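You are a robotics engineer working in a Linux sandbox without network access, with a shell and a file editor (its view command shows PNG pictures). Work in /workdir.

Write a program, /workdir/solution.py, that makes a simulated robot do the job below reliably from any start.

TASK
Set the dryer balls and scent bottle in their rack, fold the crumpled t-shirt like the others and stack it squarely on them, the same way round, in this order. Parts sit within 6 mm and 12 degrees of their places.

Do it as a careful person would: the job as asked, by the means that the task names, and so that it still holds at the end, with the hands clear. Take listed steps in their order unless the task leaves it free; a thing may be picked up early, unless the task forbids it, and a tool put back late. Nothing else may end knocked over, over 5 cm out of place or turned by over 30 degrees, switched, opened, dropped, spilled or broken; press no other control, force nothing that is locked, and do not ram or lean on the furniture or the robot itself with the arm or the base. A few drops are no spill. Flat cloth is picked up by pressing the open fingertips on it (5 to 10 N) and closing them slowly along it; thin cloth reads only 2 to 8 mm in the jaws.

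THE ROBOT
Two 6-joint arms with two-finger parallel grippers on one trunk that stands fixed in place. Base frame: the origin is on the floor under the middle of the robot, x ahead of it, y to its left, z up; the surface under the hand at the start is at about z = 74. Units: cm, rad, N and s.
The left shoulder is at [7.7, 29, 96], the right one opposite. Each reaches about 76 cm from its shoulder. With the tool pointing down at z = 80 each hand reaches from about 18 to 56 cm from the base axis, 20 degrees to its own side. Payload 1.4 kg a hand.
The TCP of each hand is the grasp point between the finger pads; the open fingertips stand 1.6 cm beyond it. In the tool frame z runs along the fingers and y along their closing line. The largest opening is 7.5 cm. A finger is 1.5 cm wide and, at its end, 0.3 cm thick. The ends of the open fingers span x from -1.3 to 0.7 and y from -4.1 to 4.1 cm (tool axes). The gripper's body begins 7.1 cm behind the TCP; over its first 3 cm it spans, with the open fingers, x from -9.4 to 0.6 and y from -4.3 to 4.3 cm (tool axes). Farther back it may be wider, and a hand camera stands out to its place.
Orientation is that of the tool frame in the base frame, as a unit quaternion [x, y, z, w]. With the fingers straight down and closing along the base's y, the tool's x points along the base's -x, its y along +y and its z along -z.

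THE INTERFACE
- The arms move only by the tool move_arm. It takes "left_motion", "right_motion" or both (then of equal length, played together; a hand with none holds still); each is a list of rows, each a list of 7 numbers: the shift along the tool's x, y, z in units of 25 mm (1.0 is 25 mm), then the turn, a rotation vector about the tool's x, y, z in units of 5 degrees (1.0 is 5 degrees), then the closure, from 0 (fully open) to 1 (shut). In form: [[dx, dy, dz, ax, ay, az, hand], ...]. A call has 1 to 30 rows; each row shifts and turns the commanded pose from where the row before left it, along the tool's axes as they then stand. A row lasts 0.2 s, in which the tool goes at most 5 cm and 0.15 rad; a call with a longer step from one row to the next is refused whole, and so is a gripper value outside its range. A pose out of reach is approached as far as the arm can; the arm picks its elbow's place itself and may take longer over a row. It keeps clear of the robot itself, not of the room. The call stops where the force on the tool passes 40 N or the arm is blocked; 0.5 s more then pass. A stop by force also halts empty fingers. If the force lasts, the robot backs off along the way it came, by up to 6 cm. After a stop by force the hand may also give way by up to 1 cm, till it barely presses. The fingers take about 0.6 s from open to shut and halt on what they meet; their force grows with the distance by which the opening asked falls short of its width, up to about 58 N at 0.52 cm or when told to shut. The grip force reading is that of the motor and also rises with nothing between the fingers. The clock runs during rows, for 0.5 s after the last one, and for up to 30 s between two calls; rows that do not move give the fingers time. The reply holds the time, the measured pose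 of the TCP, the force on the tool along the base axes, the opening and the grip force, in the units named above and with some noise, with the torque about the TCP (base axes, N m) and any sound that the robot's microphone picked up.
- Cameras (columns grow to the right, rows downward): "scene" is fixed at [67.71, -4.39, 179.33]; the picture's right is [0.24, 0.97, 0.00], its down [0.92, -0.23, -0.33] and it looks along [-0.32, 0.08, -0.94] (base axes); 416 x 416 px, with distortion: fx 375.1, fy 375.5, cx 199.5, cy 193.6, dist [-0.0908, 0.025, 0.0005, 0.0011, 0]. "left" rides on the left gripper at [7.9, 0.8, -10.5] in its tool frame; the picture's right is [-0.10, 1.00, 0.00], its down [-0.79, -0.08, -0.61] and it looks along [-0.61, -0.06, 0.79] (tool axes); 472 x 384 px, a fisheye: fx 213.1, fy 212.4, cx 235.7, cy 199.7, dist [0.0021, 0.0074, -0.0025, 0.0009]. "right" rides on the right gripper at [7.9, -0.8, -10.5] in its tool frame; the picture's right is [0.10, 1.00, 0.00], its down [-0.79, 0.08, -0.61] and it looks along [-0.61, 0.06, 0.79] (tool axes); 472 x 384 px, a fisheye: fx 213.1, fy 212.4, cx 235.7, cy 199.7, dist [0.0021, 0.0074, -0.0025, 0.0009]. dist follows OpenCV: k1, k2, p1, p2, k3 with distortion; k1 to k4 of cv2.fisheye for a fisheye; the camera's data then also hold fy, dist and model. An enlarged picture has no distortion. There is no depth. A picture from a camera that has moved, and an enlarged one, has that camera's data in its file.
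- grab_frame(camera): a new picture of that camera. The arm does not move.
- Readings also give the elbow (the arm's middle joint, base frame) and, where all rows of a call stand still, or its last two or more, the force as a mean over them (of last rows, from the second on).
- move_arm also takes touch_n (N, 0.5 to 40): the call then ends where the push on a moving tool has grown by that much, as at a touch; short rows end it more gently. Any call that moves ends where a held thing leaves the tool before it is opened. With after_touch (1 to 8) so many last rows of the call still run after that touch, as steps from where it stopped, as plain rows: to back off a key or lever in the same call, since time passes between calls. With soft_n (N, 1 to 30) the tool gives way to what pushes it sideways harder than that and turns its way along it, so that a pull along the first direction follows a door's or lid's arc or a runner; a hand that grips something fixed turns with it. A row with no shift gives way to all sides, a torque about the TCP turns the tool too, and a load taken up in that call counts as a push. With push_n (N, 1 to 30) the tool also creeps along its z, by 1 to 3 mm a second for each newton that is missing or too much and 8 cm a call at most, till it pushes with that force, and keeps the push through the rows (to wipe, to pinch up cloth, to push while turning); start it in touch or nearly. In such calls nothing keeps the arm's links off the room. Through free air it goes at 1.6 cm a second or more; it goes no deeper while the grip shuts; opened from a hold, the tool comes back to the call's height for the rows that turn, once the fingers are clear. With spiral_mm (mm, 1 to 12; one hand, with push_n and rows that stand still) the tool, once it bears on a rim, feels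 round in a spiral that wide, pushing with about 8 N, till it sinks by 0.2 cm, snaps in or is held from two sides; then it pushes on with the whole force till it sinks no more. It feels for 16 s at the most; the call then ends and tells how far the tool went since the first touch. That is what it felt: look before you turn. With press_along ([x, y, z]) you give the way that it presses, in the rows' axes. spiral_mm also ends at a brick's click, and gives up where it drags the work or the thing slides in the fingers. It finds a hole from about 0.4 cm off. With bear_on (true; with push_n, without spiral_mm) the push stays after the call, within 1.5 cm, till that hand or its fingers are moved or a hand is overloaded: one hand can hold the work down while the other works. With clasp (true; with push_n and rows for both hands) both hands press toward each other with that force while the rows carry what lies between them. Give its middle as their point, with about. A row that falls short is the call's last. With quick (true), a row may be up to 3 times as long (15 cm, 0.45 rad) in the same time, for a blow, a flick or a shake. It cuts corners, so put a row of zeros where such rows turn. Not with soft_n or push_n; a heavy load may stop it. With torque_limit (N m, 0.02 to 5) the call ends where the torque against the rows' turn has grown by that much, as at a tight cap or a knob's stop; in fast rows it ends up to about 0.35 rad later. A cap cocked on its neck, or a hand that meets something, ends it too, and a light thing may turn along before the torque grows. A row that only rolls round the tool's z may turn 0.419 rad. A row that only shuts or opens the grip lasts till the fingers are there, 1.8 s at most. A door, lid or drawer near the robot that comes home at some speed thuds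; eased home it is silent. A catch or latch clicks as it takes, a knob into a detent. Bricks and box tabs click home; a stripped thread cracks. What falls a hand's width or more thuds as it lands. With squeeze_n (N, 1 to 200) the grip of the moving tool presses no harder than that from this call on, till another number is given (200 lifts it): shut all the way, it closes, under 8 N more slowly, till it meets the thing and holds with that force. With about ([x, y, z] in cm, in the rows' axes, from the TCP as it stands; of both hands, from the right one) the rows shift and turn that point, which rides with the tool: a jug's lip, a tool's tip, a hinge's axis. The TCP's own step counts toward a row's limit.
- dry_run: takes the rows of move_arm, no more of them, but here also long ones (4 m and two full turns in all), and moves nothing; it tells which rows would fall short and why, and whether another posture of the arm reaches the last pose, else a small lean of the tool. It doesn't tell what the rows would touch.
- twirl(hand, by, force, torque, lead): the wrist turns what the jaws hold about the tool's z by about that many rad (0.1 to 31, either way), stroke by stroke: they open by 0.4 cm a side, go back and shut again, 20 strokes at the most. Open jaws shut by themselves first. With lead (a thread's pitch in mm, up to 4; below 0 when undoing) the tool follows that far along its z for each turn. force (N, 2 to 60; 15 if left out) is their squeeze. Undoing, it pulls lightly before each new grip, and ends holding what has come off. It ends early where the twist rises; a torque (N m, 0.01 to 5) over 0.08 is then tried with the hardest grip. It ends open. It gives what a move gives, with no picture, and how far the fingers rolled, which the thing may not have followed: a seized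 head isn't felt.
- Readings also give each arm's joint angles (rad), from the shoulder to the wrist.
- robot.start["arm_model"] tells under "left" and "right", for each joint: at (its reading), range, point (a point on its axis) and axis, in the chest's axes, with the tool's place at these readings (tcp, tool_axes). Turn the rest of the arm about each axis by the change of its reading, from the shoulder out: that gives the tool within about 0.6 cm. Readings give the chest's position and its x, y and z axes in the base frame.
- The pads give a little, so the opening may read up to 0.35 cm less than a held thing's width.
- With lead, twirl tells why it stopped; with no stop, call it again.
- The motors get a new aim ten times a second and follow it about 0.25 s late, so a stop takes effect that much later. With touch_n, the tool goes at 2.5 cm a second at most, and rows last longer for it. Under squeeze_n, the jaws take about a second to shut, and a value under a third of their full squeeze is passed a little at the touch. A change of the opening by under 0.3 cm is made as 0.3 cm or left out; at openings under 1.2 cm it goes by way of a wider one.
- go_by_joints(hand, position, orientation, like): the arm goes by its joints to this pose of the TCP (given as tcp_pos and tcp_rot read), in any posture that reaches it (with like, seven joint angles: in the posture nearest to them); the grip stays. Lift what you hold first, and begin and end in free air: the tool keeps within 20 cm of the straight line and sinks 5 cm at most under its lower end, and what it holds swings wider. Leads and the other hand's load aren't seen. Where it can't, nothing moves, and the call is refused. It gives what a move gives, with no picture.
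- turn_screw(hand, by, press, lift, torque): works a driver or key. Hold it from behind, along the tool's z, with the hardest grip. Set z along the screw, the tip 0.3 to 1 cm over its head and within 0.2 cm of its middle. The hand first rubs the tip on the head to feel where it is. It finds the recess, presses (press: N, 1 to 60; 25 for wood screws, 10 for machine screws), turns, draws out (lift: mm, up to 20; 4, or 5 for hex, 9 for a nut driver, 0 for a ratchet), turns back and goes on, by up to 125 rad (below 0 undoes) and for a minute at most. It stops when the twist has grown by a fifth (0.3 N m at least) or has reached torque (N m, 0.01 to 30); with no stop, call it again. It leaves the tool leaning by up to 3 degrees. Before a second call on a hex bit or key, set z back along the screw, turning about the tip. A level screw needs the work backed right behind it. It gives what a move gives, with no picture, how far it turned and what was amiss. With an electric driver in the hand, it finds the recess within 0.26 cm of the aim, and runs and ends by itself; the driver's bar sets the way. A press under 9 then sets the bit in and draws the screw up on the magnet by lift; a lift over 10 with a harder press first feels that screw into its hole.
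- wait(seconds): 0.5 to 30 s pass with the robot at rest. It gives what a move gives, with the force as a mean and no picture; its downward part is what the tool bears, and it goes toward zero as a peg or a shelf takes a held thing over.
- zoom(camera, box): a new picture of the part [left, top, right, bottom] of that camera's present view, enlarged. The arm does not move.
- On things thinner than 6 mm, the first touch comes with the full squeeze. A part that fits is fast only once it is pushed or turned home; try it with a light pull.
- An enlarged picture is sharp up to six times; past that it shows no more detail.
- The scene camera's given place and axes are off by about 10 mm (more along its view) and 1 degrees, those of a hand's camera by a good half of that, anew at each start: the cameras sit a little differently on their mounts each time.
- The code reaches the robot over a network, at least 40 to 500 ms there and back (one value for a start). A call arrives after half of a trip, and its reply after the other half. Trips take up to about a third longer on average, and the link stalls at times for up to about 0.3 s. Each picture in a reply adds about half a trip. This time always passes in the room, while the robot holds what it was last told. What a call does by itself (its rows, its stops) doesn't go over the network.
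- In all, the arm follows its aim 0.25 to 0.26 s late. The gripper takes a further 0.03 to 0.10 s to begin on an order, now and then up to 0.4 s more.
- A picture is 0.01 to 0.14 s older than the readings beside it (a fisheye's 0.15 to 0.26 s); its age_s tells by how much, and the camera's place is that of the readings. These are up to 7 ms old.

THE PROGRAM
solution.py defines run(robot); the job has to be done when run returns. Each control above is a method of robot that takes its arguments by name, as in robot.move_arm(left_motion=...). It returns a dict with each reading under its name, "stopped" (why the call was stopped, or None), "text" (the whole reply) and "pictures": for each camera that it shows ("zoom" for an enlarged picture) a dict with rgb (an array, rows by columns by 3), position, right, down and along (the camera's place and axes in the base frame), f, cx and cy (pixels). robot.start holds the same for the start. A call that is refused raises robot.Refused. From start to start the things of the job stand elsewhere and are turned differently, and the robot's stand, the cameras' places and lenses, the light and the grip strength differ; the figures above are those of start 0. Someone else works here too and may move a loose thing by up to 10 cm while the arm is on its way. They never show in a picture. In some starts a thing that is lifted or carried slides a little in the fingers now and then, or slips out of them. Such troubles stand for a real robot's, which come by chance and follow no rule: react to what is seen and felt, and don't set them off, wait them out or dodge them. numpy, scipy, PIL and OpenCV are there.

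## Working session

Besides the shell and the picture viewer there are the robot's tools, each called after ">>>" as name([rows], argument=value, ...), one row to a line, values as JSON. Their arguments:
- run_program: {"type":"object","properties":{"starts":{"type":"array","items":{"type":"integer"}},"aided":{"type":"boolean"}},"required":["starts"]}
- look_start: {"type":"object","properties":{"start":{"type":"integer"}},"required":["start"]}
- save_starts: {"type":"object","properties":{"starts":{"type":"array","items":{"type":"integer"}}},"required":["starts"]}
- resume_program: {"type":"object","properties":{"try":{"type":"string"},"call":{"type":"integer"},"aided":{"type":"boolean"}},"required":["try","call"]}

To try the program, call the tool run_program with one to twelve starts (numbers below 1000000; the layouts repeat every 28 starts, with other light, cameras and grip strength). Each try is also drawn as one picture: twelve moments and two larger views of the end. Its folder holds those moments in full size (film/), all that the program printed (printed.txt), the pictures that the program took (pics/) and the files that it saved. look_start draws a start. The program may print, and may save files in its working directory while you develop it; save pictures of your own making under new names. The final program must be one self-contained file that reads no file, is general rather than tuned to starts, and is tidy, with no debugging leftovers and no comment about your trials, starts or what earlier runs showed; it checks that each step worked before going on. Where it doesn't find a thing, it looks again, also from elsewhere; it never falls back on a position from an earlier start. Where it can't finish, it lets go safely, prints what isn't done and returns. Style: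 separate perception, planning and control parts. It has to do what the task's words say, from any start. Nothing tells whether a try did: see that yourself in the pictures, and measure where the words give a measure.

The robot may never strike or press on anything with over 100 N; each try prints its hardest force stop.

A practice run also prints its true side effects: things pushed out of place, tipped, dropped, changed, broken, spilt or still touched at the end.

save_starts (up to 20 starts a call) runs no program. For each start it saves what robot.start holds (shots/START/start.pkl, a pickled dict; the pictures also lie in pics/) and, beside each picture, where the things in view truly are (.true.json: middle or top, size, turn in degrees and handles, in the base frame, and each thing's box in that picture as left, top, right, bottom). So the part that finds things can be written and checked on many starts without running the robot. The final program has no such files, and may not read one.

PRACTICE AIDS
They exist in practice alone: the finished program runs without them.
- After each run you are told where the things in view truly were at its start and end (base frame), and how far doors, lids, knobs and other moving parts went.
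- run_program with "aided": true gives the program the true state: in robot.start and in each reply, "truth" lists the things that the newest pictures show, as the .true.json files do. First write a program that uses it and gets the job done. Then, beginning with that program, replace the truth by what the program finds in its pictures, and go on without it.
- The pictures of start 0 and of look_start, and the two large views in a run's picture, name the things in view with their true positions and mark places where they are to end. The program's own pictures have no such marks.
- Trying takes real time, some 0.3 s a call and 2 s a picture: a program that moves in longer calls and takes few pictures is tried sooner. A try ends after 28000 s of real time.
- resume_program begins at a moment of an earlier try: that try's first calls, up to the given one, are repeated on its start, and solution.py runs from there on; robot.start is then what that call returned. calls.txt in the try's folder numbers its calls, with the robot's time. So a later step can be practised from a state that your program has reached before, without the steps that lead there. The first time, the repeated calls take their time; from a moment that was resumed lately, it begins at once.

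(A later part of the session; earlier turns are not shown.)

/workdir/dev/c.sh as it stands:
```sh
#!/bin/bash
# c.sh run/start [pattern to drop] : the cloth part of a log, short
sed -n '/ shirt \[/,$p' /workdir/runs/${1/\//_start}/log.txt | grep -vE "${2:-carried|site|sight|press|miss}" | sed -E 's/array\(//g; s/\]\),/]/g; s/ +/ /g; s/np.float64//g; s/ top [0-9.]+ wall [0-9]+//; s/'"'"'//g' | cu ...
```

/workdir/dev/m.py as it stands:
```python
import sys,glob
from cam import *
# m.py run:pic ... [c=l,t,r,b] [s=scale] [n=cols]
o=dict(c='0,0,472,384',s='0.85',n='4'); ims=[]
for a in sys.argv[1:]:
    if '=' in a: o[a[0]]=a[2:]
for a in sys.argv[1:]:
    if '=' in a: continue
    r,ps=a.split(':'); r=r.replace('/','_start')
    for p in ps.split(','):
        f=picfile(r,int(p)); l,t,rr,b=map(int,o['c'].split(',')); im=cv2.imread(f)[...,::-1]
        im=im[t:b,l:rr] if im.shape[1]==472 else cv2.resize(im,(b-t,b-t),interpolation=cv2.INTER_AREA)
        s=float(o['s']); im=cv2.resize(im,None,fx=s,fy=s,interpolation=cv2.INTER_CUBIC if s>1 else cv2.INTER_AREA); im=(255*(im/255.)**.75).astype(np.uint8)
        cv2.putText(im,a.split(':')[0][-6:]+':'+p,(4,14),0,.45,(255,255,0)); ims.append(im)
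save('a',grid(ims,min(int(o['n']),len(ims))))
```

```bash
cd /workdir/dev && python m.py '050/0:251,281,305' '050/11:336,367,389' '050/14:269,294,309' '050/2:399,430,445' s=0.7 n=6; grep -h package ../runs/050*/log.txt | cut -c1-130
```

```text
281 438.9 package [48.8 -5.5] 4.1 miss 0.5 1.9 [-11.2 -10.8] [11.8 10. ] TRUE c [48.6 -6.2 75.6] open 0.27 neck [60.7 -4.4 74.6] t
367 568.9 package [ 50.  -13.2] 14.5 miss 1.2 5.3 [-11.2 -10.1] [11.  14.5] TRUE c [ 48.4 -12.6  75.5] open 0.31 neck [ 57.2 -10.8
294 477.2 package [52.7 -2.3] 361.5 miss 1.0 3.9 [-12.7 -10.2] [13.  13.4] TRUE c [51.5 -0.6 75.4] open 0.30 neck [63.9 -1.3 74.2]
430 550.4 package [ 47.6 -12.3] 17.4 miss 0.9 3.6 [-11.4 -10.8] [11.  13.2] TRUE c [ 46.6 -11.   75.6] open 0.29 neck [ 58.4 -10.1
```

View /workdir/view/a.png

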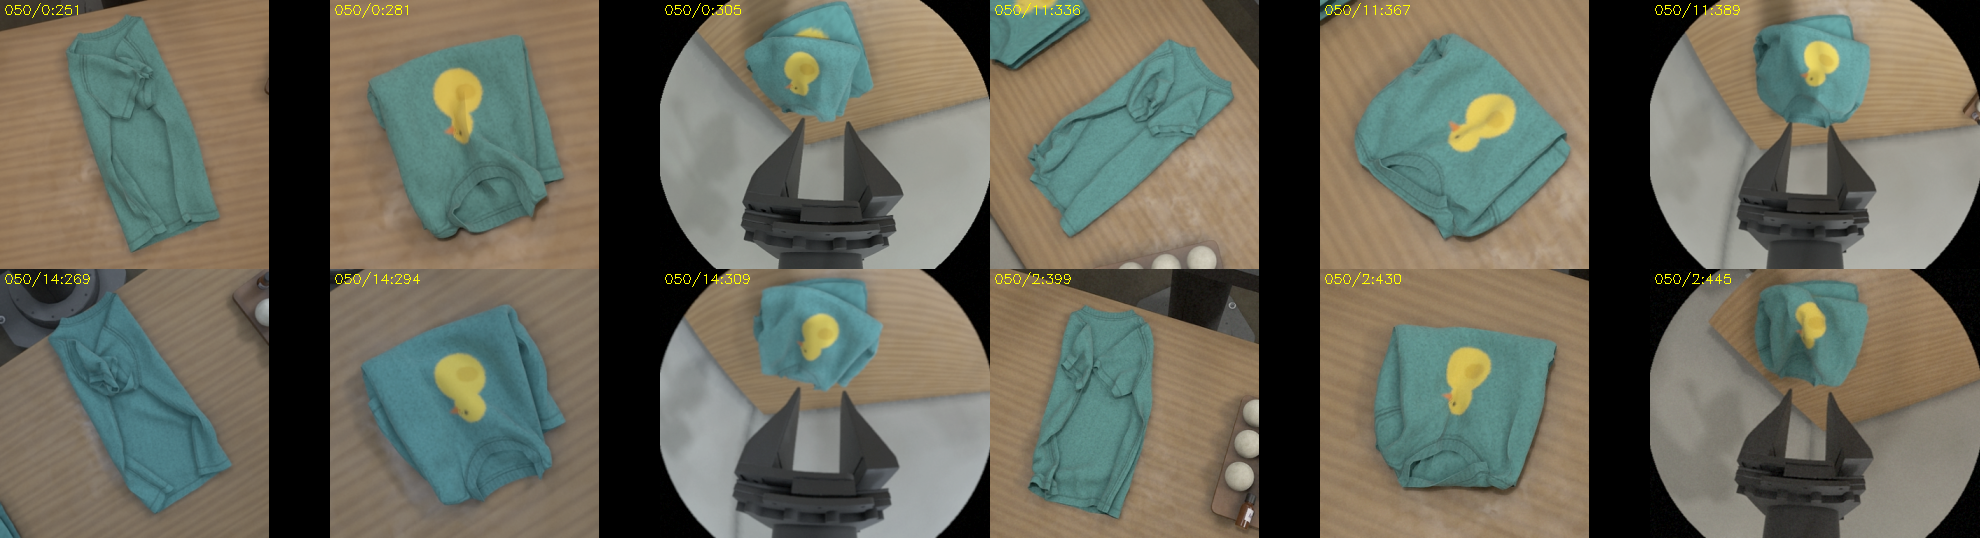

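```bash
cd /workdir && for s in 0 14; do echo == $s; dev/c.sh 050/$s 'site|dry|flat|PRINT|strip' 200 | sed -E 's/^ ?([0-9]+) [0-9.]+/\1/' | sed -n '/ collar \[[ 0-9.-]*\] 0\.[0-9]* [0-9.-]*$/,/package/p' | tail -19; done; grep -h "sight" runs/050_start0/log.txt | sed -E 's/ +/ /g' | cut -c1-100
```

```text
== 0
251 collar [ 1.1 -0.3] 0.08 0.8
253 pinch {left: ([28.1, -0. ] 266, 38, 0.5), right: ([ 30.2, -14.5] 106, 24, 0.6)}
255 sight left [28.1 -0. ] guess [ 0.8 -0.4 -0. ] offset [ 0.7 0.5 -0.1] 1.00
256 sight right [ 30.2 -14.5] guess [ 0.7 0.7 -0. ] offset [ 0.5 1.5 -0.2] 1.00
259 press 0 {left: lag 1.1 F 10, right: lag 1.8 F 22}
260 miss left [ 0.1 0.4 -0. ] 1.00 z 73.7
261 miss right [ 0.1 -0.4 0. ] 1.00 z 74.0
262 shut [0.05, 0.22]
268 press 1 {left: lag 1.1 F 13}
269 miss left [-0.4 0.5 -0. ] 1.00 z 73.7
270 shut [0.19]
271 carried {left: ([ 0.2, -0. , -0.8] 0.19), right: ([ 0.2, -0.3, -0.5] 0.22)}
272 hem [30.6 30.7 30.6] [-9.1 8.7] TRUE c [38.3 -6.9 79.6] open 0.40 neck [25.2 -9.1 91.7]
273 carried {left: ([-0.1, -0.3, 0.4] 0.19), right: ([-0.2, 0.1, 0.5] 0.22)}
278 pile [ 55.9 -54. ] 360.3 match 0.86 1.00 TRUE-seen [0.3 0.3] -1.3
281 package [48.8 -5.5] 4.1 miss 0.5 1.9 [-11.2 -10.8] [11.8 10. ] TRUE c [48.6 -6.2 75.6] open 0.27 neck [60.7 -4.4 74.6]
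== 14
269 collar [1.1 1.2] 0.14 357.1
271 collar [1.1 1.2] 0.13 357.2
273 collar [1.1 1.2] 0.13 357.2
274 pinch {left: ([30.8, 8.3] 624, 12, -1.2), right: ([29.7, -6.2] 454, 44, 0.4)}
276 sight left [30.8 8.3] guess [ 0.2 0. -0. ] offset [-0.2 -0.8 0.3] 1.00
277 sight right [29.7 -6.2] guess [ 0.3 1.9 -0. ] offset [0.3 2.8 0.2] 0.86
280 press 0 {left: lag 1.7 F 14, right: lag 2.0 F 10}
281 miss left [-0. 0.3 -0. ] 1.00 z 74.3
282 miss right [-0.2 -0.4 -0. ] 1.00 z 74.7
283 shut [0.22, 0.18]
284 carried {left: ([ 0.1, 0.6, -0.7] 0.22), right: ([ 0.1, -0.1, -1. ] 0.18)}
285 hem [32. 32.4 32.2] [-9.2 9.7] TRUE c [40.4 1.1 79.2] open 0.42 neck [27.5 3.5 91.6]
286 carried {left: ([ 0.2, -0.3, 0.8] 0.22), right: ([0.2, 0.3, 0.4] 0.18)}
291 pile [ 59.9 -43.1] -2.5 match 0.88 0.96 TRUE-seen [-0. 0.2] -0.5
294 package [52.7 -2.3] 361.5 miss 1.0 3.9 [-12.7 -10.2] [13. 13.4] TRUE c [51.5 -0.6 75.4] open 0.30 neck [63.9 -1.3 74.2]
160 232.7 sight left [46.6 -3.1] guess [0. 0. 0.] offset [-0. 0.3 0.1] 0.91
161 232.7 sight right [ 41.4 -15.9] guess [0. 0. 0.] offset [0.4 0.3 0.2] 0.69
181 266.5 sight left [53.7 10.1] guess [ 0.2 0.2 -0. ] offset [-0.3 -0. 0.1] 1.00
182 266.5 sight right [34.6 -1.9] guess [ 0.8 0.5 -0. ] offset [ 0.9 1.1 -0.1] 1.00
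199 299.6 sight left [65.9 11.5] guess [-0.6 -0.3 -0. ] offset [-0.8 0.1 -0.1] 1.00
213 323.7 sight right [ 68.5 -18.1] guess [ 0.7 0.7 -0. ] offset [0.8 0.8 0.3] 1.00
226 346.6 sight left [37.7 10.2] guess [-0.5 -0.1 -0. ] offset [ 0.4 -0.5 0.2] 1.00
240 369.1 sight right [ 43.4 -28.2] guess [ 0.8 0.6 -0. ] offset [0.9 0.1 0.2] 1.00
255 394.8 sight left [28.1 -0. ] guess [ 0.8 -0.4 -0. ] offset [ 0.7 0.5 -0.1] 1.00
256 394.8 sight right [ 30.2 -14.5] guess [ 0.7 0.7 -0. ] offset [ 0.5 1.5 -0.2] 1.00
283 444.2 sight right [ 40.2 -13.5] guess [ 0.8 0.7 -0. ] offset [0.9 1.4 0.1] 0.78
```

```bash
cd /workdir && cat dev/x_pile.py | head -30; sed -n '/ survey/,/ survey/p' runs/050_start2/log.txt | sed -E 's/array\(//g; s/ +/ /g' | cut -c1-190 | head -24
```

```text
def run(robot):
    robot = spy(robot)
    place = Workplace(robot); arms, eyes = place.arms, place.eyes
    arms.park(); eyes.scene()
    for y in (-50.,):
        arms.travel({'right': lookout('right', (48, y, TABLE_Z), 25.0)}); eyes.hand('right')
    T = [t for t in _S['truth'] if 'shirt' in t['name'] and 'lies_open' not in t or 'pile' in t['name'] or 'folded' in t['name']]
    log([{k: v for k, v in t.items() if k != 'box'} for t in _S['truth'] if 'ball' not in t['name'] and 'bottle' not in t['name']])
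    c = np.array(max(T, key=lambda t: t['centre'][2])['centre'])
    for d in (22., 14.):
        arms.travel({'right': lookout('right', (c[0], c[1], PILE_Z), d)}); eyes.hand('right')
    arms.park(); eyes.zoom(c, 18.)
    if abs(robot.start['left_tcp_pos'][0] - 30.34) > .005: return
    R = np.random.default_rng(1); out = []
    while len(out) < 600:
        c = np.array([R.uniform(28, 62), R.uniform(-22, 12), R.choice([76, 78, 92, 112])]); w = R.uniform(9, 26); th = R.uniform(35, 135)
        P = {}
        for h, s in SIDE.items():
            p = c + s * w / 2 * at(unit(th), 0); yaw = bearing(h, p) + R.uniform(-105, 105); tilt = R.uniform(-35, 35) * R.choice([0, 1])
            P[h] = solve(h, p, yaw, tilt * unit(yaw))
        if P['left'] is None or P['right'] is None or not -7 < arm_gap(P['left'], P['right']) < 7: continue
        if min(clearance(P[h], 3, np.zeros((0, 4))) for h in P) < 0: continue
        rows = {h: rows_between([arms.aim[h], solve(h, (38, 30 * s, 95.)), shifted(P[h], (0, 6 * s, 0)), P[h]]) for h, s in SIDE.items()}
        t = robot.dry_run(**{h + '_motion': [[*map(float, r), 0.6] for r in rows[h]] for h in rows})['text']
        out.append(({h: tuple(P[h]) for h in P}, t))
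    pickle.dump(out, open('probe.pkl', 'wb'))
 19 15.4 survey [ 24.2 85. -76. 41.5] balls 6 [0 0 0 0 0 0] [ 36.6 -30.4 74. ]
 21 21.4 bottle right [ 36.6 -30.4 74. ] tilt 0 score 1.6 seen [0.5 1.5 0. ] 0.93 true-seen [ 0.1 -0.1 3.2]
 35 47.4 bottle left [31.2 10. 74. ] tilt 4 score 1.5 seen [ 0.1 -0.8 -0.3] 0.94 true-seen [0. 0.8 3.5]
 41 56.7 socket tilt 18 score 1.2 foot [0.2 0. 3.7]
 43 57.5 way [-0.5 0.1 -5.4] slid [-0.1 -0.1 -0. ] up [-0.2 0. 1. ] 0.98 0.99 TRUE middle-socket [-0.5 -0.2 5.4] tilt 14
 45 59.2 way [-0.3 0.3 -0.8] slid [-0.2 0.1 -0. ] up [-0.2 0. 1. ] 0.99 0.99 TRUE middle-socket [-0.9 -0.2 0.7] tilt 16
 48 63.1 down [ 1.2 -0.1 0.8] [-2.5, -0.5, 0.8]
 49 64.3 swept 1 [ 0.3 0. -0.9] [7.1, -1.5, -1.1]
 50 64.3 way [-0.9 -0.3 -0.2] slid [-0.8 0.3 0. ] up [-0.4 -0.1 0.9] 0.93 0.99 TRUE middle-socket [-0.9 -0.1 -1. ] tilt 17
 51 66.3 light grip
 56 71.5 rack match 0.58
 56 71.5 socket: top [-1.7 0.5 5.1] [-0.5 0.2 0.8] 0.63 0.90 TRUE middle-socket [-1. 0. -1.1] tilt 18
 56 71.5 cap offset None TRUE middle-socket [-1. 0. -1.1] tilt 18
 61 76.8 way [-1.6 0.2 -1.7] slid [-0.3 -0.1 -0.2] up [-0.7 0.1 0.7] 0.98 0.98 TRUE middle-socket [-1. 0. -1.1] tilt 18
 62 78.3 light grip
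 67 83.1 rack match 0.52
 67 83.1 socket: top [-1.9 0.8 4.4] [-0.3 0.1 0.9] 0.42 0.65 TRUE middle-socket [-2.5 0.4 -2. ] tilt 90
 67 83.1 cap offset None TRUE middle-socket [-2.5 0.4 -2. ] tilt 90
 69 85.7 again [ 2. -0.4 -1. ] 0.73
 71 88.1 way [-0.9 0. 2.6] slid [-0.1 0.2 0.2] up [-0.4 0.1 0.9] 0.79 0.84 TRUE middle-socket [-2.5 0.2 -2. ] tilt 90
 72 90.2 light grip
 77 95.0 socket: top [-0.3 0.1 4.8] [0. 0. 1.] 0.77 0.80 TRUE middle-socket [-0.7 0. -2.1] tilt 92
 79 99.8 cap offset [-2.6 0.2] TRUE middle-socket [-0.7 0. -2.1] tilt 92
 82 106.8 !! STOP stopped in row 5 (left hand): the force on the tool passed its limit at 40 N (the readings are from after the stop); the commanded pose is now the measured one {'left': [58
```

```bash
cd /workdir; wc -l src/*.py dev/*.py dev/*.sh; cat src/a_head.py
```

```text
   214 src/a_head.py
   426 src/b_see.py
   201 src/b_see_cloth.py
    43 src/c_eyes.py
   175 src/d_plan.py
   215 src/e_plan_cloth.py
   137 src/f_control.py
   494 src/g_job.py
   343 src/h_fold.py
    10 src/z_run.py
    44 dev/cam.py
    10 dev/d1.py
   177 dev/e1.py
    61 dev/e2.py
     8 dev/ed.py
    24 dev/kin.py
    21 dev/lay.py
    33 dev/lib.py
    15 dev/m.py
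    28 dev/mock.py
    23 dev/show.py
    68 dev/spy.py
    12 dev/t1.py
    18 dev/t10.py
    16 dev/t11.py
     5 dev/t12.py
    24 dev/t13.py
    18 dev/t14.py
    15 dev/t15.py
     8 dev/t16.py
     9 dev/t17.py
    13 dev/t18.py
    20 dev/t19.py
    25 dev/t2.py
    13 dev/t20.py
    12 dev/t21.py
    18 dev/t22.py
    12 dev/t23.py
    12 dev/t24.py
    24 dev/t3.py
     7 dev/t4.py
     9 dev/t5.py
    22 dev/t6.py
    15 dev/t7.py
    14 dev/t8.py
    14 dev/t9.py
    39 dev/t_tip.py
    12 dev/v.py
    35 dev/x1.py
    12 dev/x_arc.py
    33 dev/x_balls.py
   150 dev/x_base.py
     6 dev/x_bottle.py
    21 dev/x_half2.py
    23 dev/x_half3.py
    20 dev/x_lay2.py
    26 dev/x_pile.py
    16 dev/x_press.py
    14 dev/x_probe.py
     3 dev/x_resume.py
    11 dev/x_side.py
    24 dev/x_strip.py
     1 dev/x_two.py
     3 dev/build.sh
     3 dev/c.sh
     2 dev/last.sh
     2 dev/mk.sh
     3 dev/r.sh
     6 dev/resume.sh
  3590 total
"""Rack the dryer balls and the scent bottle, fold the t-shirt and stack it on the pile.

The file has five parts: geometry, perception, planning, control and the job itself.
Lengths are in cm and angles in degrees, in the robot's base frame, unless a name says otherwise.
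"""
import itertools
import math
import re
import time
from collections import namedtuple

import cv2
import numpy as np
from scipy import ndimage
from scipy.optimize import least_squares
from scipy.spatial.transform import Rotation

SIDE = {"left": 1.0, "right": -1.0}
OTHER = {"left": "right", "right": "left"}
TABLE_Z = 74.0
UP = np.array([0.0, 0.0, 1.0])

BALL_RADIUS = 2.6
BALL_Z = TABLE_Z + BALL_RADIUS
SEATED_BALL_Z = TABLE_Z + 3.5
BOTTLE_RADIUS, BOTTLE_HEIGHT = 1.2, 6.4
CAP_RADIUS, CAP_FOOT = 0.9, 4.7

RACK_SIZE = (13.2, 24.4)
RACK_Z = TABLE_Z + 1.8
SEATS = np.array([(u, v) for v in (-8.8, -2.1, 4.6) for u in (-3.4, 3.4)])
SEAT_RADIUS = 2.0
SOCKET = np.array([0.0, 10.2])
SOCKET_RADIUS, SOCKET_DEPTH = 1.35, 1.3

PILE_SIZE = (22.9, 18.9)
PILE_Z = TABLE_Z + 4.2


class Trouble(Exception):
    """A step did not work out."""


# ----------------------------------------------------------------------------------------------
# Geometry
# ----------------------------------------------------------------------------------------------

def unit(angle):
    return np.array([math.cos(math.radians(angle)), math.sin(math.radians(angle))])


def angle_of(vector):
    return math.degrees(math.atan2(vector[1], vector[0]))


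def wrap(angle, period=360.0):
    return (angle + period / 2) % period - period / 2


def length(vector):
    return np.linalg.norm(vector, axis=-1)


def first(items):
    return items[0]


def last(items):
    return items[-1]


def at(xy, z):
    """Points of the plane, raised to the height z."""
    xy = np.asarray(xy, float)[..., :2]
    return np.concatenate([xy, np.broadcast_to(z, xy.shape[:-1])[..., None]], axis=-1)


class Frame:
    """A place and a heading on the table."""

    def __init__(self, origin, heading):
        self.origin, self.heading = np.array(origin[:2], float), float(heading)
        self.axes = np.array([unit(heading), unit(heading + 90)])

    def world(self, local):
        return self.origin + np.asarray(local, float) @ self.axes

    def local(self, world):
        return (np.asarray(world, float)[..., :2] - self.origin) @ self.axes.T

    def distance(self, world, size):
        """Signed distance of points from the rectangle of this size round the origin."""
        beyond = np.abs(self.local(world)) - np.array(size) / 2
        return length(np.maximum(beyond, 0)) + np.minimum(beyond.max(axis=-1), 0)


def turn_about(vector):
    """The rotation matrix of a rotation vector in rad."""
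    return cv2.Rodrigues(np.asarray(vector, float))[0]


def attitude(yaw, lean=(0.0, 0.0)):
    """A hand pointing down, closing along yaw + 90, its fingers leaning toward the vector lean."""
    c, s = unit(yaw)
    upright = np.array([[-c, -s, 0.0], [-s, c, 0.0], [0.0, 0.0, -1.0]])
    return turn_about(np.radians([lean[1], -lean[0], 0.0])) @ upright


def yaw_and_lean(rot):
    """The inverse of attitude."""
    fingers = rot[:, 2]
    lean = unit(angle_of(fingers)) * math.degrees(math.acos(min(1.0, max(-1.0, -fingers[2]))))
    upright = turn_about(np.radians([-lean[1], lean[0], 0.0])) @ rot
    return angle_of(-upright[:, 0]), lean


Pose = namedtuple("Pose", "pos rot")

JOINT_LOW = (-2.583, -1.536, 0.5, -1.536, 0.035, -2.059)
JOINT_HIGH = (3.019, 2.059, 3.054, 1.536, 3.107, 2.059)
UPPER_ARM, FOREARM, WRIST_LINK, ELBOW_BEND = 26.4, 25.225, 7.4, 0.2402
WRIST = np.array([-4.4, 0.0, -16.63])
FINGERTIP = np.array([-0.3, 0.0, 1.6])


def arm_base(hand):
    return np.array([6.0, 30.0 * SIDE[hand]])


def bearing(hand, point):
    return angle_of(np.asarray(point)[:2] - arm_base(hand))


def stretch(hand, point):
    """How far a point lies from the arm's upright axis."""
    return length(np.asarray(point)[..., :2] - arm_base(hand))


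def joints(hand, pose):
    """The joint angles (rad) that give this pose, or None if it is too far."""
    side = SIDE[hand]
    wx, wy, wz = (pose.pos + pose.rot @ WRIST - (6.0, 30.0 * side, 96.0)).tolist()
    swing = math.atan2(wy, wx)
    c, s = math.cos(swing), math.sin(swing)
    (xx, yx, zx), (xy, yy, zy), (_, _, zz) = pose.rot.tolist()
    pitch = math.atan2(zx * c + zy * s, zz) % (2 * math.pi)
    out = math.hypot(wx, wy) - 2.0 - WRIST_LINK * math.sin(pitch)
    up = wz - WRIST_LINK * math.cos(pitch)
    cosine = (out ** 2 + up ** 2 - UPPER_ARM ** 2 - FOREARM ** 2) / (2 * UPPER_ARM * FOREARM)
    if abs(cosine) >= 1:
        return None
    bend = math.acos(cosine)
    shoulder = math.atan2(out, up) - math.atan2(FOREARM * math.sin(bend), UPPER_ARM + FOREARM * cosine)
    elbow = bend + ELBOW_BEND
    sway = math.asin(max(-1.0, min(1.0, zy * c - zx * s)))
    roll = math.atan2(xy * c - xx * s, yy * c - yx * s)
    return -side * swing, shoulder, elbow, pitch - shoulder - elbow, math.pi / 2 + side * sway, -side * roll


def body_gap(pose):
    """The free space between a hand and the robot's stand, trunk and shoulders."""
    centres, radii = hand_balls(pose)
    x, y, z = centres.T
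    stand = np.maximum(x - 18.3, np.maximum(z - 86.3, np.abs(y) - 44.0))
    trunk = np.maximum(x - 14.5, np.abs(y) - 20.0)
    shoulder = np.hypot(x - 7.7, np.abs(y) - 30.0) - 6.0 + np.maximum(z - 99.0, 0.0)
    return (np.minimum(np.minimum(stand, trunk), shoulder) - radii).min()


def reachable(hand, pose, margin=0.06):
    """Whether the arm can take this pose, clear of its joints' ends and of the robot's body."""
    angles = joints(hand, pose)
    if angles is None or not all(lo + margin < q < hi - margin for lo, q, hi in zip(JOINT_LOW, angles, JOINT_HIGH)):
        return False
    return pose.pos[0] > 38.0 or body_gap(pose) > 25.0 * margin


HAND_BALLS = np.array([  # x, y, z in the tool frame and radius of the balls that stand in for a hand
    (-1.5, 0.0, -3.5, 2.0), (-1.5, -3.0, -8.5, 2.2), (-1.5, 3.0, -8.5, 2.2), (-7.2, -2.2, -8.8, 2.2),
    (-7.2, 2.2, -8.8, 2.2), (-4.4, 0.0, -11.0, 4.6), (-4.4, 0.0, -16.6, 5.0), (8.2, 0.0, -10.8, 2.0),
    (3.5, 0.0, -13.5, 1.2)])


def hand_balls(pose):
    return pose.pos + HAND_BALLS[:, :3] @ pose.rot.T, HAND_BALLS[:, 3]


def arm_balls(hand, pose):
    """Centres and radii of balls that cover the hand and the forearm."""
    centres, radii = hand_balls(pose)
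    angles = joints(hand, pose)
    if angles is None:
        return centres, radii
    swing, shoulder, elbow, wrist = angles[:4]
    out = at(unit(math.degrees(-SIDE[hand] * swing)), 0.0)
    joint = at(arm_base(hand), 96.0) + 2.0 * out + UPPER_ARM * (math.sin(shoulder) * out + math.cos(shoulder) * UP)
    pitch = shoulder + elbow + wrist
    end = pose.pos + pose.rot @ WRIST - WRIST_LINK * (math.sin(pitch) * out + math.cos(pitch) * UP)
    return np.vstack([centres, np.linspace(joint, end, 5)]), np.append(radii, [4.5] * 5)


def arm_gap(left, right):
    """The free space between the two arms at these poses."""
    (a, ra), (b, rb) = arm_balls("left", left), arm_balls("right", right)
    return (length(a[:, None] - b) - ra[:, None] - rb).min()


def drawn_together(left, right, by):
    """The two poses, each moved by so much along the line between the arms' nearest parts."""
    (a, ra), (b, rb) = arm_balls("left", left), arm_balls("right", right)
    i, j = np.unravel_index((length(a[:, None] - b) - ra[:, None] - rb).argmin(), (len(a), len(b)))
    way = by * (b[j] - a[i]) / length(b[j] - a[i])
    return Pose(left.pos + way, left.rot), Pose(right.pos - way, right.rot)
```

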